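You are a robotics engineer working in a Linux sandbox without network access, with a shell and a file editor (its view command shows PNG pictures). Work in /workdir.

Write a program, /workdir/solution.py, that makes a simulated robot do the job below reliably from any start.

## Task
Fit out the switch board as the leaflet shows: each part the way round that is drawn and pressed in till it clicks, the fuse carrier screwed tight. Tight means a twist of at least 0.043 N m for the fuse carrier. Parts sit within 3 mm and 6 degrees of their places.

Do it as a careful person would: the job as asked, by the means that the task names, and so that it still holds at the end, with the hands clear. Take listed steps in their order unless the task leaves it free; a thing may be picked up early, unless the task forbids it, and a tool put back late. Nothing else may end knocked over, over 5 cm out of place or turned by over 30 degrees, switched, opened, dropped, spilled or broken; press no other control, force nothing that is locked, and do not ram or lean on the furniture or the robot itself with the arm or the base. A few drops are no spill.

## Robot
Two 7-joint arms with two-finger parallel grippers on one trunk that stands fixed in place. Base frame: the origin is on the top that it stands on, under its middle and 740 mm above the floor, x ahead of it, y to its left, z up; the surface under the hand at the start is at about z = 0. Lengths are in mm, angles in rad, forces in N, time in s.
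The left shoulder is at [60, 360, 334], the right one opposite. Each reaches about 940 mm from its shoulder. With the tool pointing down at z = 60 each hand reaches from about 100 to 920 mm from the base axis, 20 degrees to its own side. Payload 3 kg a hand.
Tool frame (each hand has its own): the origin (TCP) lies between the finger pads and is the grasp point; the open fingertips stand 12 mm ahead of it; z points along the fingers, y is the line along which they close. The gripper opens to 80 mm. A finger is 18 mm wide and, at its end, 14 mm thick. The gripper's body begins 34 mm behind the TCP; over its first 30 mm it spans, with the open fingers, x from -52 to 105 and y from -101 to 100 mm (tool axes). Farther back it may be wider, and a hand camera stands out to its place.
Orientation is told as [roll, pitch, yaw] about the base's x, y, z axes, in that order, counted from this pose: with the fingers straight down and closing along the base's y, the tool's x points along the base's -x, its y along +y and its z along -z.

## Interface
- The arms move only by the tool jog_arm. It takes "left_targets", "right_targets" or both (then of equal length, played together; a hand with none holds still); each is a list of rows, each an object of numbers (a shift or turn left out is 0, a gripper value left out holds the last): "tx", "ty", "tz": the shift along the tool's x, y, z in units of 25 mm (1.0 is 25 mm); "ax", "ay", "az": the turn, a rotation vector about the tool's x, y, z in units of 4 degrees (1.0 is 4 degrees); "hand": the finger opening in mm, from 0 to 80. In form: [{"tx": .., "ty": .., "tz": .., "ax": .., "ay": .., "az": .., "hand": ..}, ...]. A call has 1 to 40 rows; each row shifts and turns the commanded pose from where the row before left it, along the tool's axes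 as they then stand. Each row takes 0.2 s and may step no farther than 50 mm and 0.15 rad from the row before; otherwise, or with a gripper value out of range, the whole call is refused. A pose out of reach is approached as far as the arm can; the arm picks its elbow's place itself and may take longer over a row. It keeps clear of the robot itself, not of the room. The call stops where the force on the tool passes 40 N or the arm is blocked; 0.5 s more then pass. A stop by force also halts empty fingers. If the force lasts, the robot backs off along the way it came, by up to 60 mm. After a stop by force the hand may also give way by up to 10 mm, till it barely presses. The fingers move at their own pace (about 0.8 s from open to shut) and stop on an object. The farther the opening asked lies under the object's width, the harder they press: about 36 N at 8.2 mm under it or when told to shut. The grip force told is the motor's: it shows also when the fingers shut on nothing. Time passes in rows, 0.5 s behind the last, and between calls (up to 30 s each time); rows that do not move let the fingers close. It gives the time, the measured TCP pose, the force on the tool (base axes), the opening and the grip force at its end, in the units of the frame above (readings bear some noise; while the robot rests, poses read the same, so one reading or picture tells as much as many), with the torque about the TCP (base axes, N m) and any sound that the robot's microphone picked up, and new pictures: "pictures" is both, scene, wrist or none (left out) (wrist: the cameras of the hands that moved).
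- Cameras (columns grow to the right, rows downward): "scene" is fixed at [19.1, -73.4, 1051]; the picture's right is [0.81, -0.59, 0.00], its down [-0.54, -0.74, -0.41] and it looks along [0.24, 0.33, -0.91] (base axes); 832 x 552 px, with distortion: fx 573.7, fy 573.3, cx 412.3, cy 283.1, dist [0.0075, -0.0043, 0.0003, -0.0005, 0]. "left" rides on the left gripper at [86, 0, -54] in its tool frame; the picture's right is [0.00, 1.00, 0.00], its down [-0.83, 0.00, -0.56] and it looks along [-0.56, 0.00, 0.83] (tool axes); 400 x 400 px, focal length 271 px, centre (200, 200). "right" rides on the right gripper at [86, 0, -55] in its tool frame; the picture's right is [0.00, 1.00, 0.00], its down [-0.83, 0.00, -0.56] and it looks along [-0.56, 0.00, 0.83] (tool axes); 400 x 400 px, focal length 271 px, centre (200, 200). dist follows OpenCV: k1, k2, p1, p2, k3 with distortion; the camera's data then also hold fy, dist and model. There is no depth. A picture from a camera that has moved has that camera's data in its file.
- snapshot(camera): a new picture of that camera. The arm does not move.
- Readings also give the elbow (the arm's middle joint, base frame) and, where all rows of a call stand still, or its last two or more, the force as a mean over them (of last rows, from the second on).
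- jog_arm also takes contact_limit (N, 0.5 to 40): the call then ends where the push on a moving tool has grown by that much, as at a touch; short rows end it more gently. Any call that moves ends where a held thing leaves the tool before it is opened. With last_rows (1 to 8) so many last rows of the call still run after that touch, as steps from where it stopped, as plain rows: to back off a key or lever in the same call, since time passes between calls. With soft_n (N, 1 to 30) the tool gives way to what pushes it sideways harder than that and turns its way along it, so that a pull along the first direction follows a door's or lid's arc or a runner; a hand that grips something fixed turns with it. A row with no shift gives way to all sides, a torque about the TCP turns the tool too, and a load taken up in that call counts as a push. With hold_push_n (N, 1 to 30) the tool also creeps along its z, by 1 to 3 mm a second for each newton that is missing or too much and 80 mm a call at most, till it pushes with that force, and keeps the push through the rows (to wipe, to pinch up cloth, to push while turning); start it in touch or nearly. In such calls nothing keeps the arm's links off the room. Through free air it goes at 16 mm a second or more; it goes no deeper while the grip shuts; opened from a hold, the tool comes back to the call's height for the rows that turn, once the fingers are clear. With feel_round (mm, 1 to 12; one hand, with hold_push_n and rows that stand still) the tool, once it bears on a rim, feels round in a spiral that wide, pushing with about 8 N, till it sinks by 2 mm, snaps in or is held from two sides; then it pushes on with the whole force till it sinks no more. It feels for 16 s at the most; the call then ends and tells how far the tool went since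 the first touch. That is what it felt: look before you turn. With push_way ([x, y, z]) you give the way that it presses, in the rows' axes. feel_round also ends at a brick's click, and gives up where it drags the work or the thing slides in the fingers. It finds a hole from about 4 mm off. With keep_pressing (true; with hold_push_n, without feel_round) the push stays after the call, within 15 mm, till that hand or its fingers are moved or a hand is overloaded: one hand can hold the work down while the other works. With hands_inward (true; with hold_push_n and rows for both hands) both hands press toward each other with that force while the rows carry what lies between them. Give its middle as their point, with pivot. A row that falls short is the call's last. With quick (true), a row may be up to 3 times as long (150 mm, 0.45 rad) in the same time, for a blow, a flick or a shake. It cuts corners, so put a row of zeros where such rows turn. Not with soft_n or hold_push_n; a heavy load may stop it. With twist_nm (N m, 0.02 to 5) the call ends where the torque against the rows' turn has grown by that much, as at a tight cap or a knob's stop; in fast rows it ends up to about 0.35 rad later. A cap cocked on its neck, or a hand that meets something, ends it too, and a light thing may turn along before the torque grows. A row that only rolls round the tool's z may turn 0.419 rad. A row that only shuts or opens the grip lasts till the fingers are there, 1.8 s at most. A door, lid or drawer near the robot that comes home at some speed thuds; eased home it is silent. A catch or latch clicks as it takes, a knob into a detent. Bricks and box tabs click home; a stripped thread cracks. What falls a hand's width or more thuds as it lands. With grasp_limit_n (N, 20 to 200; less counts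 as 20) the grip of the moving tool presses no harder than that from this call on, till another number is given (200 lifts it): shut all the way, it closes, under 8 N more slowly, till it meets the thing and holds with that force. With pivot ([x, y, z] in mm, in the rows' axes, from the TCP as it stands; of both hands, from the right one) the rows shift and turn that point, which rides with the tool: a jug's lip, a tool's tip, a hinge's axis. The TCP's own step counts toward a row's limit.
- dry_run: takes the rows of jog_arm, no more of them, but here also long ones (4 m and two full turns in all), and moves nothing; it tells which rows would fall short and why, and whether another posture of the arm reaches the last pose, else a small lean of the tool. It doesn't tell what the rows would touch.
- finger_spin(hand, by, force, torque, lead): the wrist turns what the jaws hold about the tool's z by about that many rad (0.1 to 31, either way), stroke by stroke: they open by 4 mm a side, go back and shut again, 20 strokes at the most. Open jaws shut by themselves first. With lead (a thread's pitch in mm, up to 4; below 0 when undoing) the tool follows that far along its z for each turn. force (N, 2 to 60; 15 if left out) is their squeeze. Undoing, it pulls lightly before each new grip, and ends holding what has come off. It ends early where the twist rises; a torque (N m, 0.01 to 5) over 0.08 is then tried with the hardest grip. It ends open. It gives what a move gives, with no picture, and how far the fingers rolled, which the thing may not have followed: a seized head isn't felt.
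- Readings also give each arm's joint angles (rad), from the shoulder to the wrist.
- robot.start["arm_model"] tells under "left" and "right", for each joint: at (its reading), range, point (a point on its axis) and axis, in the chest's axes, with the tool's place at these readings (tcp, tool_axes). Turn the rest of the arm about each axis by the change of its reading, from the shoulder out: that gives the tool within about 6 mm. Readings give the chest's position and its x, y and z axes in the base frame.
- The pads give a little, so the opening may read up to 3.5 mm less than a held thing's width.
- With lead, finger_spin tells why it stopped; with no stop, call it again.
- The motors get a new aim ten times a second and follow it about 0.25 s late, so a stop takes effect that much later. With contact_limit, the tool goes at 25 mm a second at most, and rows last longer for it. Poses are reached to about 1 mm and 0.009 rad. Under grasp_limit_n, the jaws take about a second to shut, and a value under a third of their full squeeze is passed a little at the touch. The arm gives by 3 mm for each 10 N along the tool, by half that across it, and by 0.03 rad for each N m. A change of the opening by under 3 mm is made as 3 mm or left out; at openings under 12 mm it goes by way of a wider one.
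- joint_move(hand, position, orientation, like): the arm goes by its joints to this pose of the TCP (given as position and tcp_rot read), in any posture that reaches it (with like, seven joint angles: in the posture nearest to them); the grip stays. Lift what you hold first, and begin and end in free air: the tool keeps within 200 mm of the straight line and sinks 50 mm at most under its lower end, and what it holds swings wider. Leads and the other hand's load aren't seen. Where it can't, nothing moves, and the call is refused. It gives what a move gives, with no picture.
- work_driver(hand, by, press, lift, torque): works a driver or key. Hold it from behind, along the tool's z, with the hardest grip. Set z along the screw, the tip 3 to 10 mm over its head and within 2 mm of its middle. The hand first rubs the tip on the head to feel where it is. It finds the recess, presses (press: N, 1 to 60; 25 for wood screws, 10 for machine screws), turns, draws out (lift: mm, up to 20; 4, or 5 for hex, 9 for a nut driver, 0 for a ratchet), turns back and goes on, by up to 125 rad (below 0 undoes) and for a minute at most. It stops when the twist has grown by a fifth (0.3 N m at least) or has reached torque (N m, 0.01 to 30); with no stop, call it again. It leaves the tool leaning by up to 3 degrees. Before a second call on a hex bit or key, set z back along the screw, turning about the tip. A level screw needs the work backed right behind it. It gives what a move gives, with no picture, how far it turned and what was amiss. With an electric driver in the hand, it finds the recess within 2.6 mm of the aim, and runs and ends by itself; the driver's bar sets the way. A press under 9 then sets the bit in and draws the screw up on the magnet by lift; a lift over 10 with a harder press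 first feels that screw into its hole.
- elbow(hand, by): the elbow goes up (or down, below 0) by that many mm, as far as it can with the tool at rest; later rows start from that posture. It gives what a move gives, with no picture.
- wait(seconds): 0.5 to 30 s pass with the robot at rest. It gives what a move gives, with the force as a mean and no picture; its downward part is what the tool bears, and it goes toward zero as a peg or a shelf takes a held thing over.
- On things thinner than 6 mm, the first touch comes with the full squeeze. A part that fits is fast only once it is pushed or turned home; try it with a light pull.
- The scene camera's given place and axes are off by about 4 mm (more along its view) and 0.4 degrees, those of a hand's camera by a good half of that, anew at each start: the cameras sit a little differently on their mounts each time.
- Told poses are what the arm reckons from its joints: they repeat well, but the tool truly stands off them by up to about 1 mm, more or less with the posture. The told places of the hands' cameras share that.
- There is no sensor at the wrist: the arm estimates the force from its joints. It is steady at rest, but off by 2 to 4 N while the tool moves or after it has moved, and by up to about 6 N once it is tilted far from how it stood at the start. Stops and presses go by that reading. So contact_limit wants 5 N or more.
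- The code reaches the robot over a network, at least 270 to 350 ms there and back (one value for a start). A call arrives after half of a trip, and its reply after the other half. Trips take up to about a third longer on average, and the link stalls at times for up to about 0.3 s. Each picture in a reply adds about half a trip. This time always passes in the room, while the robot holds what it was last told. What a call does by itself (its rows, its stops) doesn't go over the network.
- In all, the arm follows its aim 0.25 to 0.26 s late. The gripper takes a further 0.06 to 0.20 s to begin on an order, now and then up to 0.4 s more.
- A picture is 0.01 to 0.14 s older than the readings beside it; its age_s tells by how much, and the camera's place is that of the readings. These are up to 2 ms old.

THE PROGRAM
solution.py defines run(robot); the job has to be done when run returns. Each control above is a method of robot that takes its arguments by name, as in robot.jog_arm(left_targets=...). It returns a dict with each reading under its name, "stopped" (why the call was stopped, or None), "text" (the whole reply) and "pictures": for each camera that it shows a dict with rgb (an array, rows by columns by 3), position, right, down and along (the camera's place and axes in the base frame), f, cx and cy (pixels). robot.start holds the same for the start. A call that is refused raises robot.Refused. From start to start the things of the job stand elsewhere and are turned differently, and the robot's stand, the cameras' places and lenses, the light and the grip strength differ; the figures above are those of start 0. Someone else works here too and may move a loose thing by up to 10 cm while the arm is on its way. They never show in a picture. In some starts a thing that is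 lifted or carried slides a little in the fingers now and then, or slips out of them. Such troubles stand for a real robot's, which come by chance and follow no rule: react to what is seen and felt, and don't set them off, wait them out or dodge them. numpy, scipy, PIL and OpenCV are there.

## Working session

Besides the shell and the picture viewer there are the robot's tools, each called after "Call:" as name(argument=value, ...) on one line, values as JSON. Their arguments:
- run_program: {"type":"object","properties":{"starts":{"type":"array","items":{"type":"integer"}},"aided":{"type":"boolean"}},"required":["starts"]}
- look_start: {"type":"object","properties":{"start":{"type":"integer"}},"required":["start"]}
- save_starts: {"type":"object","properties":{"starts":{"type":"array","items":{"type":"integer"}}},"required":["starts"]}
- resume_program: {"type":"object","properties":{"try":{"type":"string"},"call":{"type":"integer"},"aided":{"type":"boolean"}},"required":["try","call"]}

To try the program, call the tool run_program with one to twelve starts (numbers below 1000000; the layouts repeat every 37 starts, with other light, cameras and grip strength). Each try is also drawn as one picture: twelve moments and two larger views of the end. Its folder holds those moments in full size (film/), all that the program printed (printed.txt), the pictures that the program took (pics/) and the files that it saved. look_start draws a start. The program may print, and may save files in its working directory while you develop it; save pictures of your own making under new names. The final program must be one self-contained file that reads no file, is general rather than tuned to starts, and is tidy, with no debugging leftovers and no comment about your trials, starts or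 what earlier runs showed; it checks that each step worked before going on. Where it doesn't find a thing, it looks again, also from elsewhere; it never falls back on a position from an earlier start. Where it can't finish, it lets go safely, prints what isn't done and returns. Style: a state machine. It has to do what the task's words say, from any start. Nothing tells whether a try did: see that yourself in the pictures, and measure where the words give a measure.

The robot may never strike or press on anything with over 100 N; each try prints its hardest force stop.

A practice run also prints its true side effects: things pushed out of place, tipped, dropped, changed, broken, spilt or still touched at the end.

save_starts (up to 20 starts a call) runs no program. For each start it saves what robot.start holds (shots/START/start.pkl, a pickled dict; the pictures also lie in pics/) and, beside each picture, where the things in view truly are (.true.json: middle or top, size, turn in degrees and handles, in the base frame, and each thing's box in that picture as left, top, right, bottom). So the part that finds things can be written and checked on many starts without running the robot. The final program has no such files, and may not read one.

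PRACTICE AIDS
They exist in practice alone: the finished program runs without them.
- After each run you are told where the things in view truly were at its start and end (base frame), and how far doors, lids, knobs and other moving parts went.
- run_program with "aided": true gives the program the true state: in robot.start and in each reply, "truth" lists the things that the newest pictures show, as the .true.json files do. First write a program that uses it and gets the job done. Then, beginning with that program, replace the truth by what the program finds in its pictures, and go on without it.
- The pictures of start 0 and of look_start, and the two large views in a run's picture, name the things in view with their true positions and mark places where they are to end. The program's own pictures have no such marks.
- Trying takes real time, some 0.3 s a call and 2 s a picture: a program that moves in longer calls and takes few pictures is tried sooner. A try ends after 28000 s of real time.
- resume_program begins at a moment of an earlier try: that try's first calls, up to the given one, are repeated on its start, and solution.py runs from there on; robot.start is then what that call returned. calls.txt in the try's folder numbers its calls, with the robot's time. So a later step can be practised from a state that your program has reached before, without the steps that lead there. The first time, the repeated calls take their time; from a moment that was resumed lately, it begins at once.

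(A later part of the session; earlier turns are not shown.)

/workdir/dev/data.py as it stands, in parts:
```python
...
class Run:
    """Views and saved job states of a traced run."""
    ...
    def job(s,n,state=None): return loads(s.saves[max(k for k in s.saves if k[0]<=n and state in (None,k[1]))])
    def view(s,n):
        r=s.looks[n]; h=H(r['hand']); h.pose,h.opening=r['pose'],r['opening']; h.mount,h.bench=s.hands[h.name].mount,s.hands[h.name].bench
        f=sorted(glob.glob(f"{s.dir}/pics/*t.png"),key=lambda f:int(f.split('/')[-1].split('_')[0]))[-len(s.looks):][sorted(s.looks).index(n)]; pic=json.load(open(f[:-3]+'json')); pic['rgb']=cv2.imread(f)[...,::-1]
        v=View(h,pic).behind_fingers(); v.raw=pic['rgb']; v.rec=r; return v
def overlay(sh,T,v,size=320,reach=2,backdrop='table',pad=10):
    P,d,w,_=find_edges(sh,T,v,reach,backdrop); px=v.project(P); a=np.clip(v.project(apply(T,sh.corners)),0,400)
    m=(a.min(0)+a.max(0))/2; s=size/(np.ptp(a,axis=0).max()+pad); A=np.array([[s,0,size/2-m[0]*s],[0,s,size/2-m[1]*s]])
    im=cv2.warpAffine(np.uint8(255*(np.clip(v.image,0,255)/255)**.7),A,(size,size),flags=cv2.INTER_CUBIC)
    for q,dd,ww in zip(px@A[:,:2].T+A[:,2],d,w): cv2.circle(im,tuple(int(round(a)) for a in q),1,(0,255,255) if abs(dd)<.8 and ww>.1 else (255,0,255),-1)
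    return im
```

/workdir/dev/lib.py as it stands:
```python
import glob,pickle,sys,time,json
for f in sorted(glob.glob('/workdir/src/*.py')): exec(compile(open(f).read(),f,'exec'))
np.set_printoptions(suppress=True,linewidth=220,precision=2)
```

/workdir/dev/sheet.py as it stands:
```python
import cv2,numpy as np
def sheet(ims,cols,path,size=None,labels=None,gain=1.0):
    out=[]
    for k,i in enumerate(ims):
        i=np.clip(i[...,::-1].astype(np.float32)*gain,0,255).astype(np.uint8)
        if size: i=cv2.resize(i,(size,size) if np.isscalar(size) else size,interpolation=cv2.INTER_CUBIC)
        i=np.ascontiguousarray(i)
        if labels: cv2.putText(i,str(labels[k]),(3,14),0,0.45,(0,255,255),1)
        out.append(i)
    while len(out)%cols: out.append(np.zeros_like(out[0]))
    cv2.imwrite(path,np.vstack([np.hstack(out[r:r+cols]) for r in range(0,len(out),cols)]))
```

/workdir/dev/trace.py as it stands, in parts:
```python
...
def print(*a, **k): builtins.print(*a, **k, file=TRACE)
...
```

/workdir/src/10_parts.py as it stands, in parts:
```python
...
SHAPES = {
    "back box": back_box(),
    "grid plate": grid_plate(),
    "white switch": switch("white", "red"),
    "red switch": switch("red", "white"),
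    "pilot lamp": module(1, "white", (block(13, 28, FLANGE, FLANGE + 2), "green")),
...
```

```bash
cd /workdir && cat src/40_plan.py; cat dev/data.py dev/trace.py dev/show.py dev/ed.py
```

```text
# ----------------------------------------------------------------------------
# The leaflet's steps, and the grips that serve them
# ----------------------------------------------------------------------------

class Step:
    """One part and its seat, in the frame of the box."""

    def __init__(self, kind, column=0.0, row=0.0, height=0.0, depth=BODY, turns=1):
        self.kind, self.depth = kind, depth
        self.seats = [shift(column * PITCH, row * ROW, DECK + height) @ turn(Z, 2 * np.pi * k / turns)
                      for k in range(turns)]


STEPS = [Step("grid plate", depth=RIM, turns=2),
         *[Step("white switch", column, 1) for column in (-2.5, -1.5, -0.5, 0.5)],
         Step("fan regulator", 2, 1),
         Step("socket", -2, -1),
         Step("red switch", -0.5, -1),
         Step("pilot lamp", 0.5, -1, turns=2),
         Step("fuse holder", 1.5, -1),
         Step("charging port", 2.5, -1, turns=2),
         Step("fuse carrier", 1.5, -1, height=FLANGE + 1.5, depth=21.5, turns=12),
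         Step("knob", 2, 1, height=FLANGE + 1, depth=10.0, turns=12)]


def board(steps):
    """The shape of the box with the parts of these steps on it."""
    solids = list(SHAPES["back box"].solids)
    for step in steps:
        hidden = -PLATE_THICK if step.kind == "grid plate" else 0
        solids += [(apply(step.seats[0], points), paint) for points, paint in SHAPES[step.kind].solids
                   if points[:, 2].max() > hidden]
    return Shape(solids, spacing=3.0)


class Way(collections.namedtuple("Way", "cost thing hand grip width posture purpose goal spare", defaults=[None] * 7 + [()])):
    """How a thing is to be taken, what is to be done with it next, where it may go and what space it has to spare."""

    def __lt__(self, other):
        return self.cost < other.cost

    def __bool__(self):
        return bool(np.isfinite(self.cost))


NO_WAY = Way(np.inf)
HOVER = 70.0
SPARE = 14.0
CAP, KNOB = 16.0, 27.0
BAR = 2 * ROW - SLOT
TILTS = (0, -8, 8, -16, 16, -24, 24, -31, 33, 43, 53)
MEETINGS = [shift(x, y, z) for z in (130, 180) for x in (420, 380, 340) for y in (0, -70, 90)]


def front_grips(kind):
    """The part's poses in the tool frame with which it can be fitted, and its width there."""
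    if kind == "grid plate":
        return [inv(shift(s * PITCH / 2, 0, 1) @ turn(Z, yaw) @ DOWN) for s in (-1, 1) for yaw in (0, np.pi)], BAR
    if kind == "knob":
        return [inv(shift(z=13) @ turn(Z, yaw * DEG) @ DOWN) for yaw in range(0, 360, 30)], KNOB
    if kind == "fuse carrier":
        return [inv(shift(z=18) @ turn(Z, yaw * DEG) @ DOWN) for yaw in range(0, 360, 30)], CAP
    return [inv(shift(z=12.5) @ turn(Z, yaw) @ DOWN) for yaw in (0, np.pi)], FLANGE_LENGTH


def extent(shape, axis):
    return abs(axis) @ (shape.high - shape.low)


def from_above(point, closing, tilt=0.0, tips=2.0):
    """The tool's pose that closes along a level line over a point, with its fingertips at a given height."""
    closing = unit(closing * (1, 1, 0))
    height = tips + FINGERTIP * np.cos(tilt) + 9 * abs(np.sin(tilt))
    return frame(np.cross(closing, -Z), closing, -Z, (*point[:2], height)) @ turn(Y, tilt)


def side_grip(kind, pose):
    """For a part that lies on its side: the grip that leaves its face to the other hand, and its width there."""
    closing = np.cross(Z, pose[:3, 2])
    if kind == "fuse carrier":
        return inv(from_above(apply(pose, (0, 0, -3)), closing)) @ pose, CAP
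    across = abs(closing @ pose[:3, 0]) > 0.7
    width = extent(SHAPES[kind], X) - 3 if across else BODY_LENGTH
    point = apply(pose, (0, 0, -12.5))
    return inv(from_above(point, closing, tips=max(point[2] - 9, 2))) @ pose, width


def taking_grip(kind, side):
    """The front grip with which the other hand takes a part out of a side grip, and its width there."""
    toward = unit(inv(side)[:3, 2] * (1, 1, 0))
    if kind != "fuse carrier":
        toward = np.round(toward)
    grips, width = front_grips(kind)
    grip = inv(frame(toward, np.cross(-Z, toward), -Z, inv(grips[0])[:3, 3]))
    return grip, width if kind == "fuse carrier" else extent(SHAPES[kind], grip[1, :3])


def carrying_grips(thing):
    """(doubt, grip, width) for carrying a thing to another place, the least doubtful first."""
    if thing.kind in ("grid plate", "board"):
        return [(0, grip @ shift(z=-DECK * (thing.kind == "board")), BAR) for grip in front_grips("grid plate")[0]]
    if thing.kind == "back box":
        return [(0, inv(turn(Z, k * np.pi / 2) @ shift((PLATE_SIZE[k % 2] - WALL) / 2, 0, BOX_HEIGHT - 8)
                        @ turn(Z, yaw * DEG) @ DOWN), WALL) for k in range(4) for yaw in (-90, 90)]
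    pose, grips = thing.pose, []
    bulk = apply(pose, thing.shape.bulk)
    heading = np.arctan2(*pose[1::-1, 2 if abs(pose[2, 2]) < 0.5 else 0])
    for yaw in range(0, 360, 15):
        closing, beside = turn(Z, heading + yaw * DEG)[:3, :2].T
        span, breadth = apply(pose, thing.shape.corners) @ closing, bulk @ beside
        skew = 0 if yaw % 90 == 0 or thing.kind == "knob" else 2 + abs(np.sin(2 * yaw * DEG))
        for offset, depth, tilt in itertools.product((0, -0.25, 0.25), (18, 11), TILTS):
            point = (closing * (span.min() + np.ptp(span) / 2)
                     + beside * (breadth.min() + np.ptp(breadth) * (0.5 + offset)))
            tool = from_above(point, closing, tilt * DEG, max(bulk[:, 2].max() - depth, 2))
            doubt = skew + abs(tilt) / 50 + 2 * abs(offset) + (18 - depth) / 12
            grips.append((doubt, inv(tool) @ pose, 4 * np.ceil(np.ptp(span) / 4)))
    return sorted(grips, key=lambda grip: grip[0])


def approach(tool):
    """The short path to a grasp or a seat."""
    return [tool @ shift(z=-HOVER), tool @ shift(z=-HOVER / 3), tool]


class Planner:
    """Weighs which thing is taken next, by which hand and how, and where it goes."""

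    def __init__(self, room, hands):
        self.room, self.hands, self.site = room, hands, None

    def grasp_costs(self, hand, thing, poses, grips, width):
        """Costs and postures for taking a thing from poses, or leaving it there, with these grips."""
        paths = [approach(pose @ inv(grip)) for pose, grip in zip(poses, grips)]
        return hand.reach(paths, hand_balls(min(width + SPARE, OPEN)), ignore=[thing])

    def seating(self, hand, step, grip):
        """Cost, posture and seat for fitting a part that is held so."""
        balls = np.vstack([hand_balls(54), load_balls(SHAPES[step.kind], grip)])
        paths = [approach(self.room.base.pose @ seat @ inv(grip)) for seat in step.seats]
        costs, postures = hand.reach(paths, balls, self.room.things)
        costs[1:] += 0.5 * (len(step.seats) == 2 and step.kind != "grid plate")
        return costs.min(), postures[costs.argmin()], step.seats[costs.argmin()]

    def meeting(self, giver, kind, side, taking):
        """Cost, postures and the part's pose for a handover, both hands leaning to their own sides."""
        lean = turn(Z, -giver.side * np.pi / 2) @ DOWN @ turn(Y, -45 * DEG) @ side
        poses = [place @ lean for place in MEETINGS]
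        given, giving = giver.reach([[pose @ inv(side), pose @ inv(side) @ shift(z=-HOVER)] for pose in poses],
                                    hand_balls(OPEN), wanted=25)
        taken, taking = giver.partner.reach([approach(pose @ inv(taking)) for pose in poses], hand_balls(OPEN), wanted=25)
        costs = given + taken + [pose[2, 3] / 200 + sum(
            thing.obstacle().distance(pose[:3, 3] * (1, 1, 0) + 30 * Z) < 50
            for thing in self.room.things if thing.kind in BIG_PARTS) for pose in poses]
        best = costs.argmin()
        return costs[best], giving[best], taking[best], poses[best]

    def direct(self, step, thing, poses):
        """For each pose of a part, the best way to its seat."""
        best = [NO_WAY] * len(poses)
        for hand in self.hands:
            if poses[0][2, 2] > 0.9:
                (grips, width), purpose = front_grips(thing.kind), State.INSERT
                ways = [(grip, self.seating(hand, step, grip)[0]) for grip in grips]
            elif poses[0][2, 2] > -0.5:
                (grip, width), purpose = side_grip(thing.kind, poses[0]), State.HAND_OVER
                taking, _ = taking_grip(thing.kind, grip)
                ways = [(grip, min(self.seating(hand.partner, step, taking)[0], 4.0)
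                         + (4 if abs(taking[1, 1]) < 0.9 and thing.kind != "fuse carrier" else 0))]
            else:
                continue
            for grip, later in ways:
                if np.isfinite(later):
                    costs, postures = self.grasp_costs(hand, thing, poses, [grip] * len(poses), width)
                    best = [min(old, Way(cost + later, thing, hand, grip, width, posture, purpose))
                            for old, cost, posture in zip(best, costs, postures)]
        return best

    def pickups(self, thing):
        """The best ways to lift a thing from where it lies."""
        ways, grips = [], carrying_grips(thing)
        for start in range(0, len(grips), 130):
            if ways and min(ways).cost < grips[start][0] + 0.6:
                break
            some = sorted(grips[start:start + 130], key=lambda grip: grip[2])
            for width, group in itertools.groupby(some, key=lambda grip: grip[2]):
                doubts, alike, _ = zip(*group)
                for hand in self.hands:
                    costs, postures = self.grasp_costs(hand, thing, [thing.pose] * len(alike), alike, width)
                    ways += [Way(cost, thing, hand, grip, width, posture, State.SET_DOWN)
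                             for cost, grip, posture in zip(costs + doubts, alike, postures) if np.isfinite(cost)]
        return sorted(ways)[:6]

    def free_poses(self, thing, rest, obstacles):
        """Poses on the bench with the most room round them, those between the arms first."""
        cell = 10
        xs, ys = np.arange(100, 620, cell), np.arange(-340, self.room.edge, cell)
        points = np.stack(np.broadcast_arrays(xs[:, None], ys, 10.0), -1)
        room = np.float32(np.min([obstacle.distance(points) for obstacle in obstacles], 0))
        points = points[(points[..., 0] > 190) & (points[..., 0] < 520)]
        poses = []
        for yaw in range(0, 360, 45 if thing.kind in BIG_PARTS else 30):
            pose = rested(thing.shape, turn(Z, yaw * DEG) @ rest, (0, 0))
            outline = points[:, None] + apply(pose, load_balls(thing.shape, np.eye(4))[:, :3])
            free = sample(room, (outline[..., 1::-1] - (ys[0], xs[0])) / cell).min(1) - 14
            merit = np.where(free > 4, np.minimum(free, 60) - 0.08 * norm(points - (370, 40, 10)), -np.inf)
            for _ in range(6):
                if np.isfinite(merit.max()):
                    place = points[merit.argmax()]
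                    poses.append(shift(*place[:2]) @ pose)
                    merit[norm(points - place) < 60] = -np.inf
        return poses

    def board_costs(self, poses):
        """How awkward the seats are to reach and the carrier to turn, with the box at each of these poses."""
        poses = np.array(poses)
        balls, spin = hand_balls(CAP + 8), np.array(STEPS[-2].seats) @ inv(front_grips("fuse carrier")[0][0])
        free = clearance(placed(poses[:, None] @ spin, balls), balls[:, 3], self.room.leaflets).min(1)
        worst = np.where(free > 8, 0.0, np.inf)
        for step in self.room.steps:
            grips, left = front_grips(step.kind)[0][:4], np.isfinite(worst)
            paths = [approach(raised(pose, 5) @ step.seats[0] @ inv(grip)) for pose in poses[left] for grip in grips]
            costs = [hand.reach(paths, hand_balls(54), self.room.things)[0] for hand in self.hands]
            worst[left] = np.maximum(worst[left], np.min(costs, 0).reshape(-1, len(grips)).min(1))
        return worst

    def loose_parts(self):
        return [thing for thing in self.room.things if thing.kind in SMALL_PARTS and thing.kind != "fuse stand"]

    def in_the_way(self, pose):
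        """The loose parts that lie where the box would stand at this pose."""
        site = Obstacle.between(SHAPES["back box"].low, SHAPES["back box"].high, pose=pose)
        return [part for part in self.loose_parts() if site.distance(part.obstacle().corners()).min() < 8]

    def destinations(self, thing, rest, spare):
        """Poses at which a thing may be left, and what each costs from there on."""
        room = self.room
        poses = self.free_poses(thing, rest, room.obstacles([thing]) + list(spare))
        if thing is room.base:
            if thing in room.things:
                poses += self.free_poses(thing, rest, room.obstacles([thing] + self.loose_parts()) + list(spare))
            elif not self.in_the_way(self.site):
                poses.append(self.site)
            return poses, self.board_costs(poses) + [0.7 * len(self.in_the_way(pose)) for pose in poses] if poses else []
        step = next(step for step in room.steps if step.kind == thing.kind)
        return poses, np.minimum([way.cost for way in self.direct(step, thing, poses)], 30) if poses else []

    def detour(self, thing, spare=()):
        """The best way to carry a thing to a better place."""
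        starts = self.pickups(thing)
        poses, later = self.destinations(thing, thing.pose, spare) if starts else ([], [])
        ways = [NO_WAY]
        for way in starts if poses else []:
            costs = self.grasp_costs(way.hand, thing, poses, [way.grip] * len(poses), way.width)[0] + later
            ways.append(way._replace(cost=way.cost + 1 + costs.min(), goal=poses[costs.argmin()], spare=spare))
        return min(ways)

    def move_board(self):
        """The way to carry the board to a better place, or first a part that lies there."""
        way = self.detour(self.room.base)
        if not way:
            return self.make_room(self.room.base)
        self.site, spare = way.goal, [Obstacle.between((-100, -90, 0), (100, 90, 60), 10, way.goal)]
        return min([self.detour(part, spare) for part in self.in_the_way(way.goal)], default=way)

    def make_room(self, thing):
        """The way to carry off a neighbour that keeps the hands from a thing, the culprit first if there is one."""
        room, spare = self.room, [Obstacle(shift(*thing.middle), (0, 0, 0), 150)]
        fixed = [thing] + [other for other in room.things if other.kind == "fuse stand"] + [room.base] * (room.done > 1)
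        distances = {other: thing.obstacle().distance(other.obstacle().corners()).min() + 200 * (other is room.base)
                     for other in room.things if other not in fixed and other.obstacle().distance(thing.middle) < 190}
        near = sorted(distances, key=distances.get)
        for other in itertools.chain((other for other in near if self.frees(thing, [other])), near):
            way = self.detour(other, spare)
            if way:
                self.site = way.goal
                return way
        return NO_WAY

    def frees(self, thing, others, base=None):
        """Whether a thing can be lifted well once others are gone, if given with another shape on the box."""
        things, shape = self.room.things, self.room.base.shape
        self.room.things, self.room.base.shape = [each for each in things if each not in others], base or shape
        ways = self.pickups(thing)
        self.room.things, self.room.base.shape = things, shape
        return bool(ways) and ways[0].cost < (4 if base is None else 3)

    def preparation(self):
        """While the board is bare: the way to move it if it stands badly, or a part that it would shut in."""
        room, finished = self.room, board(STEPS[:-2])
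        if self.board_costs([room.base.pose])[0] > 3:
            return self.move_board()
        loose = [thing for thing in room.things if thing is not room.base and thing.kind != "fuse stand"]
        for thing in self.loose_parts():
            if room.base.obstacle().distance(thing.middle) < 170 and not self.frees(thing, loose, finished):
                way = self.detour(thing)
                way = way if way.cost < 7 else self.make_room(thing) or way
                if way:
                    return way
        return NO_WAY

    def next_way(self, parts):
        """The best way to bring one of these parts nearer to its seat."""
        way = min(self.direct(self.room.steps[0], thing, [thing.pose])[0] for thing in parts)
        if way.cost > 3.5:
            way = min(way, *[self.detour(thing) for thing in parts])
        return way or min(self.make_room(thing) for thing in parts)

    def viewpoint(self, place, side):
        """Cost, hand, posture and pose for a free look at a place, if possible from a given side."""
        poses = np.array([shift(*place) @ turn(Z, yaw * DEG) @ DOWN @ turn(Y, tilt * DEG) @ shift(z=-distance)
                          for distance in (190, 240) for tilt in (0, -20) for yaw in range(0, 360, 30)])
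        eyes = (poses @ CAMERA)[:, :3, 3]
        extra = norm(eyes - place) / 95
        extra += [5 * any(screen.hides(place[None], eye)[0] for screen in self.room.screens()
                          if screen.distance(place) > 0) for eye in eyes]
        extra -= 3 * unit(eyes - place) @ side
        options = []
        for hand in self.hands:
            costs, postures = hand.reach(poses[:, None], hand.balls(), wanted=25)
            hindered = hand.load.kind in BIG_PARTS if hand.load else hand.partner.load is not None
            costs += extra + 0.3 * abs(postures - hand.joints).max(1) + (0, 20 if hand.load else 10)[hindered]
            options.append((costs.min(), hand, postures[costs.argmin()], poses[costs.argmin()]))
        return min(options, key=lambda option: option[0])


import pickle,sys; sys.path.insert(0,'dev')
from sheet import *
exec(open('dev/lib.py').read())
exec(open('dev/trace.py').read().split('import builtins')[0])
NM={'socket module':'socket','regulator knob':'knob','wooden back box':'back box'}
def true_pose(t):
    n=NM.get(t['name'],t['name']); sh=SHAPES[n]
    return n,shift(*t['centre'])@turn(Z,t['yaw']*DEG)@turn(Y,-t['tilt']*DEG)@shift(*-sh.middle)
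def truths(r): return [true_pose(t) for t in r['truth'] if NM.get(t['name'],t['name']) in SHAPES]
np.set_printoptions(precision=2,suppress=True,linewidth=220)
class H:
    def __init__(s,name): s.name=name; s.mount=np.eye(4); s.bench=np.array([4.4,.25,-.28])
class Run:
    """Views and saved job states of a traced run."""
    def __init__(s,name):
        s.dir=glob.glob(f'runs/{name}*')[0]; looks,s.saves=pickle.load(open(s.dir+'/log.pkl','rb')); s.looks={r['n']:r for r in looks}
        last=s.job(max(s.saves)[0]); s.hands={h.name:h for h in last.hands}
    def job(s,n,state=None): return loads(s.saves[max(k for k in s.saves if k[0]<=n and state in (None,k[1]))])
    def view(s,n):
        r=s.looks[n]; h=H(r['hand']); h.pose,h.opening=r['pose'],r['opening']; h.mount,h.bench=s.hands[h.name].mount,s.hands[h.name].bench
        f=sorted(glob.glob(f"{s.dir}/pics/*t.png"),key=lambda f:int(f.split('/')[-1].split('_')[0]))[-len(s.looks):][sorted(s.looks).index(n)]; pic=json.load(open(f[:-3]+'json')); pic['rgb']=cv2.imread(f)[...,::-1]
        v=View(h,pic).behind_fingers(); v.raw=pic['rgb']; v.rec=r; return v
def overlay(sh,T,v,size=320,reach=2,backdrop='table',pad=10):
    P,d,w,_=find_edges(sh,T,v,reach,backdrop); px=v.project(P); a=np.clip(v.project(apply(T,sh.corners)),0,400)
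    m=(a.min(0)+a.max(0))/2; s=size/(np.ptp(a,axis=0).max()+pad); A=np.array([[s,0,size/2-m[0]*s],[0,s,size/2-m[1]*s]])
    im=cv2.warpAffine(np.uint8(255*(np.clip(v.image,0,255)/255)**.7),A,(size,size),flags=cv2.INTER_CUBIC)
    for q,dd,ww in zip(px@A[:,:2].T+A[:,2],d,w): cv2.circle(im,tuple(int(round(a)) for a in q),1,(0,255,255) if abs(dd)<.8 and ww>.1 else (255,0,255),-1)
    return im


# ---- development tracing ----
import pickle, io, base64, zlib, time, traceback
np.set_printoptions(suppress=True, linewidth=200, precision=2)
G = globals()
class _P(pickle.Pickler):
    def persistent_id(s, o):
        if isinstance(o, _R): return 'robot'
        if isinstance(o, State): return 'state ' + o.name
        if isinstance(o, type) and G.get(o.__name__) is o: return 'cls ' + o.__name__
        if isinstance(o, Shape):
            for k, v in SHAPES.items():
                if v is o: return 'shape ' + k
        if isinstance(o, dict) and 'rgb' in o: return 'none'
class _U(pickle.Unpickler):
    robot = None
    def persistent_load(s, p):
        a, _, b = p.partition(' ')
        return {'robot': lambda: s.robot, 'state': lambda: State[b], 'cls': lambda: G[b], 'shape': lambda: SHAPES[b], 'none': lambda: None}[a]()
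def dumps(o):
    f = io.BytesIO(); _P(f).dump(o); return zlib.compress(f.getvalue())
def loads(b, robot=None):
    u = _U(io.BytesIO(zlib.decompress(b))); u.robot = robot; return u.load()
class _R:
    def __init__(s, robot): s.r, s.n, s.start, s.Refused, s.truth, s.state, s.looks, s.saves, s.clock = robot, 0, robot.start, robot.Refused, None, '', [], {}, 0
    def __getattr__(s, name):
        def call(**kw):
            r = getattr(s.r, name)(**kw)
            s.n += 1
            s.truth = r.get('truth'); s.clock = r.get('clock', s.clock)
            if name == 'joint_move' and abs(np.array(r[kw['hand'] + '_joint angles']) - kw['like']).max() > 0.25: print('   #%d POSTURE' % s.n, np.array(kw['like']), r[kw['hand'] + '_joint angles'])
            if name != 'snapshot':
                odd = {k: v for k, v in r.items() if 'joints allow' not in k and not k.startswith('stopped') and k not in ('text', 'stops so far', 'pictures', 'truth', 'clock', 'stopped') and not k.startswith(('left_', 'right_', 'chest', 'stopped in'))}
                if odd or r.get('stopped') or 'hold_push_n' in kw or name not in ('jog_arm', 'joint_move'):
                    h = kw.get('hand') or ('left' if 'left_targets' in kw else 'right')
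                    print('   #%d' % s.n, name, str(r.get('stopped'))[:90], odd, 'F', r.get(h + '_force'), 'w', r.get(h + '_gripper_width'))
            return r
        return call
import builtins
TRACE = io.StringIO()
def print(*a, **k): builtins.print(*a, **k, file=TRACE)
def true_near(robot, p):
    T = [t for t in robot.truth or [] if norm(np.array(t['centre']) - p) < 25]
    return [(t['name'], (np.array(t['centre']) - p).round(1).tolist(), t['yaw'], t.get('tilt')) for t in T]
def install(job, R):
    look, follow, grip = Hand.look, Thing.follow, Hand.measure_grip
    def _look(h):
        v = look(h)
        R.looks.append(dict(n=R.n, hand=h.name, state=R.state, pose=h.pose, opening=h.opening, mount=h.mount, bench=h.bench, truth=R.truth,
                            load=h.load and h.load.kind, grip=h.grip, step=job.room.steps and job.room.steps[0].kind, done=job.room.done))
        return v
    def _follow(t, views, *a, **k):
        p = t.pose; n0 = len(FITS); ok = follow(t, views, *a, **k); d = twist(p, t.pose)
        if R.state in ('FETCH', 'INSERT', 'VERIFY', 'PRESS') or not ok: print('   #%d follow' % R.n, t.kind, ok, np.array(FITS[n0:]), (t.pose - p)[:3, 3], '%.1f' % (norm(d[3:]) / DEG), true_near(R, t.middle) if VERBOSE else '')
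        return ok
    def _grip(h, *a, **k):
        p = h.grip; n0 = len(FITS); r = grip(h, *a, **k); d = twist(np.eye(4), h.grip @ inv(p))
        print('   #%d grip' % R.n, np.array(FITS[n0:] if len(FITS) - n0 < 4 else [FITS[n0], max(FITS[n0:]), FITS[-1]]), (h.grip - p)[:3, 3], d[3:] / DEG)
        return r
    f0, t0 = G['fit'], G['tell_apart']
    def _fit(*a, **k):
        r = f0(*a, **k); FITS.append(r[1]); return r
    def _tell(*a, **k):
        r = t0(*a, **k); FITS.append(-max(x[1] for x in r.values())); return r
    G['fit'], G['tell_apart'] = _fit, _tell
    Hand.look, Thing.follow, Hand.measure_grip = _look, _follow, _grip
    for st in State:
        if st is State.END: continue
        def wrap(fn, st=st):
            def go(self):
                R.state = st.name; R.saves[R.n, st.name] = dumps(self); c = time.process_time(); n0 = len(FITS)
                if st is not State.CHOOSE: print('#%d %.0fs %s %s' % (R.n, R.clock, st.name, self.step.kind if self.room.steps else ''))
                if STOP and (st.name, self.room.done) == STOP: return State.END
                try: out = fn(self)
                except Setback: raise
                except Exception: print('CRASH', traceback.format_exc()[-700:]); raise
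                if st is State.CHOOSE and out is State.FETCH:
                    w = self.way; print('   way %.1f' % w.cost, w.thing.kind, w.thing.middle.round(), w.hand.name, w.purpose.name, 'tilt %.0f' % (np.arccos(min(1, -(w.thing.pose @ inv(w.grip))[2, 2])) / DEG), 'w', w.width, 'cpu %.1f' % (time.process_time() - c))
                if st is State.HAND_OVER: print('   fits', np.array(FITS[n0:]))
                if st in (State.SURVEY, State.LOOK_AROUND):
                    print('   things', '; '.join('%s%s %d,%d' % (t.kind, '!' if t.sure else '', *t.middle[:2]) for t in self.room.things), 'clutter', len(self.room.clutter))
                return out
            return go
        setattr(Job, st.name.lower(), wrap(getattr(Job, st.name.lower())))
FITS, VERBOSE = [], True
def Job_fresh(job, R): return [Hand(h.name, h.arm, R, h.readings, job.room).parked for h in job.hands]
def run(robot):
    R = _R(robot)
    if RESUME:
        R.n, first, blob = RESUME
        job = loads(base64.b64decode(blob), R); job.hands[0].readings.update(robot.start)
        for h, f in zip(job.hands, Job_fresh(job, R)): h.parked = f
    else:
        job, first = Job(R), 'RISE'
    install(job, R)
    if first != 'RISE': Job.rise = lambda self: State[first]
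    try:
        HOOK(job, R) if HOOK else job.work()
    except Exception:
        traceback.print_exc(); print(traceback.format_exc()[-900:])
    finally:
        R.saves[R.n, 'LAST'] = dumps(job)
        pickle.dump((R.looks, R.saves), open('log.pkl', 'wb'))
        print('END #%d %.0fs fitted %d cpu %.0f' % (R.n, R.clock, job.room.done, time.process_time()))
        open('trace.txt', 'w').write(TRACE.getvalue()); builtins.print(TRACE.getvalue().splitlines()[-1])
"""show.py run [from [to]] : condensed trace; -v for all lines"""
import sys,glob,re
v='-v' in sys.argv; a=[x for x in sys.argv[1:] if x!='-v']
lo=int(a[1]) if len(a)>1 else 0; hi=int(a[2]) if len(a)>2 else 1e9
for f in sorted(glob.glob(f'/workdir/runs/{a[0]}*/printed.txt')):
    print('==',f.split('/')[-2]); n=0; out=[]; seq=[]; f=f.replace('printed','trace') if glob.glob(f.replace('printed','trace')) else f
    for l in open(f):
        l=l.rstrip(); m=re.match(r'\s*#(\d+)',l); n=int(m[1]) if m else n
        if not lo<=n<=hi: continue
        if v: out.append(re.sub(r' +',' ',re.sub(r'\[\(.*','',l))[:190]); continue
        m=re.match(r'#\d+ \d+s (\w+) ?(.*)',l)
        if m: seq.append(m[1][0]+m[1][1].lower()+(':'+m[2].split()[-1][:4] if m[1]=='VERIFY' and m[2] else '')); continue
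        odd=not l.startswith(' ') or 'POSTURE' in l or 'passed its limit' in l or ('False' in l and 'follow' in l) or 'out of reach' in l or 'felt' in l or ('pressed' in l and 'snap' not in l) or 'left the' in l or 'NOTE' in l
        if odd:
            if seq: out.append('  '+' '.join(seq)); seq=[]
            out.append('#%d '%n+re.sub(r' +',' ',re.sub(r'\[\(.*','',l))[:170])
    if seq: out.append('  '+' '.join(seq))
    print('\n'.join(out))
def sub(path, old, new, count=1):
    path='/workdir/src/'+[f for f in __import__('os').listdir('/workdir/src') if f.startswith(path)][0] if '/' not in path else path
    s=open(path).read(); assert old in s,(path,old); open(path,'w').write(s.replace(old,new,count))
def cut(path, start, end, new):
    """replace from start (inclusive) to end (exclusive)"""
    path='/workdir/src/'+[f for f in __import__('os').listdir('/workdir/src') if f.startswith(path)][0]
    s=open(path).read(); i=s.index(start); j=s.index(end,i+1) if end else len(s); open(path,'w').write(s[:i]+new+s[j:])
```

```bash
cd /workdir && python3 dev/show.py 028_start49 | head -30 | cut -c1-220; python3 dev/show.py 028_start49 0 60 -v | head -30 | cut -c1-300; echo; python3 dev/show.py 028_start50 | head -24 | cut -c1-220; python3 dev/show.py 028_start48 50 105 -v | head -70 | cut -c1-250
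```

```text
== 028_start49
  Ri Su Fe Fe
#35  #35 follow fuse carrier False [ 0. -0. 0. 0.43] [0. 0. 0.] 0.0 
#35 FETCH: the fuse carrier is not where it was
  Re Lo Fe Fe
#53  #53 follow fuse carrier False [ 0. -0. 0. 0.4] [0. 0. 0.] 0.0 
#53 FETCH: the fuse carrier is not where it was
  Re Lo Fe Fe
#70  #70 follow fuse carrier False [ 0. -0. 0. 0.38] [0. 0. 0.] 0.0 
#70 FETCH: the fuse carrier is not where it was
  Re Lo Fe Fe
#87  #87 follow fuse carrier False [ 0. -0. 0. 0.38] [0. 0. 0.] 0.0 
#87 FETCH: the fuse carrier is not where it was
  Re Lo Fe Fe
#106  #106 follow fuse carrier False [ 0. -0. 0. 0.5] [0. 0. 0.] 0.0 
#106 FETCH: the fuse carrier is not where it was
  Re Su Fe Fe Fe Fe
#146  #146 follow fuse carrier False [ 0. -0. 0. 0.42] [0. 0. 0.] 0.0 
#146 FETCH: the fuse carrier is not where it was
  Re Lo Fe Fe
#172  #172 follow fuse carrier False [ 0. -0. 0. 0.] [0. 0. 0.] 0.0 
#172 FETCH: the fuse carrier is not where it was
  Re Lo Fe Fe
#194  #194 follow fuse carrier False [ 0. -0. 0. 0.] [0. 0. 0.] 0.0 
#194 FETCH: the fuse carrier is not where it was
  Re Lo Fe Fe
#214  #214 follow fuse carrier False [0. 0. 0. 0.44] [0. 0. 0.] 0.0 
#214 FETCH: the fuse carrier is not where it was
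  Re Lo Fe
#229  #229 follow fuse carrier False [0.5 0.02 0.6 0. ] [0. 0. 0.] 0.0 
== 028_start49
#0 0s RISE grid plate
#2 3s SURVEY grid plate
 things back box 347,86; grid plate 354,302; fan regulator 431,-221; socket 449,-133; fuse stand 212,384; white switch 371,-294; fuse holder 343,-139; white switch 260,-178; white switch 245
 way 2.9 fuse carrier [474. 154. 8.] left SET_DOWN tilt 0 w 16.0 cpu 5.5
#27 59s FETCH grid plate
 #30 follow fuse carrier True [ 0.73 -0.67 0.73 0.79] [-14.67 2.8 -0.05] 176.9 
 way 2.4 fuse carrier [454. 157. 8.] left SET_DOWN tilt 0 w 16.0 cpu 5.1
#31 87s FETCH grid plate
 #33 follow fuse carrier True [ 0.88 -0.65 0.88 0.77] [ 0.15 0.7 -0.01] 4.1 
 #35 follow fuse carrier False [ 0. -0. 0. 0.43] [0. 0. 0.] 0.0 
FETCH: the fuse carrier is not where it was
#35 97s RECOVER grid plate
#36 99s LOOK_AROUND grid plate
 things back box 348,86; grid plate 354,302; fan regulator 431,-221; socket 449,-133; fuse stand 212,384; white switch 371,-294; fuse holder 343,-139; white switch 260,-178; white switch 245
 way 2.8 fuse carrier [474. 154. 8.] left SET_DOWN tilt 0 w 16.0 cpu 5.1
#44 116s FETCH grid plate
 #48 follow fuse carrier True [ 0.71 -0.63 0.73 0.83] [-15.26 2.92 -0.06] 178.6 
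 way 2.6 fuse carrier [454. 158. 8.] left SET_DOWN tilt 0 w 16.0 cpu 5.2
#49 133s FETCH grid plate
 #51 follow fuse carrier True [ 0.9 -0.61 0.9 0.77] [0.06 0.13 0.01] 1.3 
 #53 follow fuse carrier False [ 0. -0. 0. 0.4] [0. 0. 0.] 0.0 
FETCH: the fuse carrier is not where it was
#53 143s RECOVER grid plate
#54 145s LOOK_AROUND grid plate
 things back box 347,87; grid plate 354,302; fan regulator 431,-221; socket 449,-133; fuse stand 212,384; white switch 371,-294; fuse holder 343,-139; white switch 260,-178; white switch 245
 way 2.9 fuse carrier [474. 154. 8.] left SET_DOWN tilt 0 w 16.0 cpu 5.5

== 028_start50
  Ri Su Fe Se Fe Se Fe Se Fe Se Fe Se Fe Se Fe Se Fe Se Fe Se Fe Se Fe Se Fe Se Fe Se Fe Se Fe Se
#222 CHOOSE: neither hand can bring the grid plate to its seat
  Re Lo
#224 CHOOSE: neither hand can bring the grid plate to its seat
  Re Lo
#231 CHOOSE: neither hand can bring the grid plate to its seat
  Re Lo
#238 CHOOSE: neither hand can bring the grid plate to its seat
  Re Lo
#244 CHOOSE: neither hand can bring the grid plate to its seat
  Re Su
#252 CHOOSE: neither hand can bring the grid plate to its seat
  Re Lo
#277 CHOOSE: neither hand can bring the grid plate to its seat
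  Re Lo
#284 CHOOSE: neither hand can bring the grid plate to its seat
  Re Lo
#291 CHOOSE: neither hand can bring the grid plate to its seat
  Re Lo
#298 CHOOSE: neither hand can bring the grid plate to its seat
  Re Su
#305 CHOOSE: neither hand can bring the grid plate to its seat
  Re Lo
== 028_start48
#50 128s SET_DOWN grid plate
 #52 grip [0.17 0.25 0.11] [0. 0. 0.] [ 0. -0. -0.]
 #54 jog_arm stopped in row 4 (left hand): the force on the tool changed by as much as was asked; the c {} F [1.5, 1.6, 2.1] w 14.8
 way 0.2 grid plate [347. 318. 7.] right INSERT tilt 0 w 33.6 cpu 2.8
#56 142s FETCH grid plate
 #62 follow grid plate True [0.74] [-1.07 0.03 -0.04] 0.1 
 #64 follow grid plate True [0.77] [ 0.17 0.05 -0.12] 0.1 
#67 168s INSERT grid plate
 #69 grip [0.8] [ 0.11 0.09 -0.01] [-0.03 -0.15 0.05]
 #69 follow back box False [0.42] [0. 0. 0.] 0.0 
INSERT: the board is not where it was
#69 171s RECOVER grid plate
#69 171s LOOK_AROUND grid plate
 things back box 283,92; socket 399,-83; fuse stand 214,334; white switch 266,-185; fan regulator 472,-286; pilot lamp 173,-170; charging port 312,-117; red switch 455,83; white switch 219,-
#78 192s INSERT grid plate
 #82 grip [0.22 0.89 0.19] [-0.87 0.38 11.08] [-0.17 6.95 0.01]
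 #82 follow back box False [0.34] [0. 0. 0.] 0.0 
INSERT: the board is not where it was
#82 208s RECOVER grid plate
#82 208s LOOK_AROUND grid plate
 things back box 283,92; socket 399,-83; fuse stand 214,334; white switch 266,-185; fan regulator 472,-286; pilot lamp 173,-170; charging port 312,-117; red switch 455,83; white switch 219,-
#91 233s INSERT grid plate
 #95 joint_move stopped (right hand): the held thing left the tool; the commanded pose is now the measured {} F [2.0, 1.0, -0.3] w 0.0
INSERT: the grid plate slipped out of the fingers
#95 248s RECOVER grid plate
#95 248s LOOK_AROUND grid plate
 #101 follow back box False [0.48] [0. 0. 0.] 0.0 
 things back box 282,91; socket 399,-83; fuse stand 214,334; white switch 266,-185; fan regulator 472,-286; pilot lamp 173,-170; charging port 312,-117; red switch 455,83; white switch 219,-
CHOOSE: no grid plate is in sight
#101 260s RECOVER grid plate
#101 260s SURVEY grid plate
```

```bash
cd /workdir && cat > /tmp/a.py <<'E'
exec(open('dev/data.py').read())
r=Run('028_start48'); ims=[]
for n in (69,82):
    v=r.view(n); ims.append(v.raw); j=r.job(n); print([ (t['name'],t['centre'],t['yaw'],t.get('tilt')) for t in v.rec['truth'] if 'box' in t['name'] or 'plate' in t['name']])
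    ims.append(overlay(SHAPES['back box'],j.room.base.pose,v,400))
r=Run('028_start49')
for n in (30,33,35,172):
    v=r.view(n); ims.append(v.raw); print(n,[ (t['name'],t['centre'],t['yaw'],t.get('tilt')) for t in v.rec['truth'] if 'carr' in t['name']], v.tool[:3,3], v.eye)
sheet(ims,4,'/tmp/a.png')
E
python3 /tmp/a.py; python3 dev/show.py 028_start50 0 230 -v | grep -E "way|things|follow" | head -50 | cut -c1-200
```

```text
[('wooden back box', [284.0, 92.0, 25.0], -105.0, 0), ('grid plate', [285.0, 92.0, 120.0], -105.0, 0)]
[('wooden back box', [284.0, 92.0, 25.0], -105.0, 0), ('grid plate', [284.0, 92.0, 109.0], 75.0, 7)]
30 [('fuse carrier', [474.0, 154.0, 8.0], -11.0, 90)] [463.4 155.1  86.8] [378.41 169.3  143.99]
33 [('fuse carrier', [474.0, 154.0, 8.0], -11.0, 90)] [463.9 155.8  86.7] [378.02 165.85 143.79]
35 [('fuse carrier', [474.0, 154.0, 8.0], -11.0, 90)] [463.9 155.5  39.8] [378.7  171.31  96.99]
172 [('fuse carrier', [474.0, 154.0, 8.0], -11.0, 90)] [463.2 156.4  39.5] [377.59 169.19  89.67]
 things back box 356,197; grid plate 423,430; socket 84,149; fan regulator 487,229; fuse stand 261,484; white switch 437,1; white switch 357,-94; pilot lamp 556,-63; red switch 248,10; white
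 way 32.6 grid plate [423. 431. 9.] left SET_DOWN tilt 0 w 33.6 cpu 2.9
 #31 follow grid plate True [0.75] [ 0.32 -0.43 -1.33] 0.5 
 #33 follow grid plate True [0.78] [-0.2 0.32 -0.16] 0.2 
 way 31.0 grid plate [470. 520. 9.] left SET_DOWN tilt 0 w 33.6 cpu 2.8
 #45 follow grid plate True [0.77] [ 0.44 -0.44 -0.78] 0.2 
 #47 follow grid plate True [0.77] [-0.08 0.29 -0.04] 0.0 
 way 31.0 grid plate [470. 519. 9.] left SET_DOWN tilt 0 w 33.6 cpu 2.9
 #58 follow grid plate True [0.76] [ 0.3 0.86 -0.89] 0.1 
 #60 follow grid plate True [0.77] [ 0.1 0.23 -0.06] 0.0 
 way 31.0 grid plate [470. 520. 9.] left SET_DOWN tilt 0 w 33.6 cpu 3.0
 #71 follow grid plate True [0.75] [ 0.35 -0.27 -0.84] 0.0 
 #73 follow grid plate True [0.77] [-0.07 0.35 -0.13] 0.0 
 way 31.0 grid plate [470. 520. 9.] left SET_DOWN tilt 0 w 33.6 cpu 2.8
 #84 follow grid plate True [0.76] [ 0.72 -0.09 -0.55] 0.1 
 #86 follow grid plate True [0.76] [-0.47 -0.2 -0.48] 0.0 
 way 31.0 grid plate [470. 520. 9.] left SET_DOWN tilt 0 w 33.6 cpu 2.7
 #97 follow grid plate True [0.75] [ 0.54 -0.16 -0.91] 0.0 
 #99 follow grid plate True [0.78] [0.07 0.09 0.12] 0.0 
 way 31.0 grid plate [470. 520. 9.] left SET_DOWN tilt 0 w 33.6 cpu 2.8
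 #110 follow grid plate True [0.76] [ 0.77 -0.06 -0.7 ] 0.2 
 #112 follow grid plate True [0.77] [-0.07 0.17 -0.38] 0.0 
 way 31.0 grid plate [470. 520. 9.] left SET_DOWN tilt 0 w 33.6 cpu 2.7
 #123 follow grid plate True [0.76] [ 0.45 -0.1 -1.09] 0.1 
 #125 follow grid plate True [0.75] [-0.03 0.45 0.13] 0.1 
 way 31.0 grid plate [470. 520. 9.] left SET_DOWN tilt 0 w 33.6 cpu 2.8
 #136 follow grid plate True [0.74] [ 0.56 -0.84 -0.95] 0.0 
 #138 follow grid plate True [0.76] [-0.49 0.34 0.1 ] 0.1 
 way 31.0 grid plate [470. 520. 9.] left SET_DOWN tilt 0 w 33.6 cpu 0.5
 #149 follow grid plate True [0.77] [ 0.39 -0.39 -0.86] 0.1 
 #151 follow grid plate True [0.77] [-0.01 0.15 -0.16] 0.0 
 way 31.0 grid plate [470. 520. 9.] left SET_DOWN tilt 0 w 33.6 cpu 0.4
 #162 follow grid plate True [0.74] [ 0.51 -0.53 -0.95] 0.1 
 #164 follow grid plate True [0.73] [-0.31 0.17 0.07] 0.0 
 way 31.0 grid plate [470. 521. 9.] left SET_DOWN tilt 0 w 33.6 cpu 0.4
 #175 follow grid plate True [0.76] [ 0.59 -0.4 -0.68] 0.5 
 #177 follow grid plate True [0.77] [-0.32 0.14 -0.23] 0.0 
 way 31.0 grid plate [470. 520. 9.] left SET_DOWN tilt 0 w 33.6 cpu 0.4
 #188 follow grid plate True [0.75] [ 0.24 -0.25 -0.78] 0.1 
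 #190 follow grid plate True [0.77] [-0.12 0.53 -0.26] 0.0 
 way 31.0 grid plate [470. 520. 9.] left SET_DOWN tilt 0 w 33.6 cpu 0.4
 #201 follow grid plate True [0.76] [ 0.68 0.03 -0.79] 0.0 
 #203 follow grid plate True [0.77] [-0.28 0.18 -0.02] 0.0 
 way 31.0 grid plate [470. 520. 9.] left SET_DOWN tilt 0 w 33.6 cpu 0.4
 #214 follow grid plate True [0.77] [ 0.44 -0.46 -0.7 ] 0.2 
 #216 follow grid plate True [0.77] [ 0.02 0.06 -0.17] 0.0 
 things back box 356,197; socket 84,149; fan regulator 487,229; fuse stand 261,484; white switch 437,1; white switch 357,-94; pilot lamp 556,-63; red switch 248,10; white switch 98,-6; charg
```

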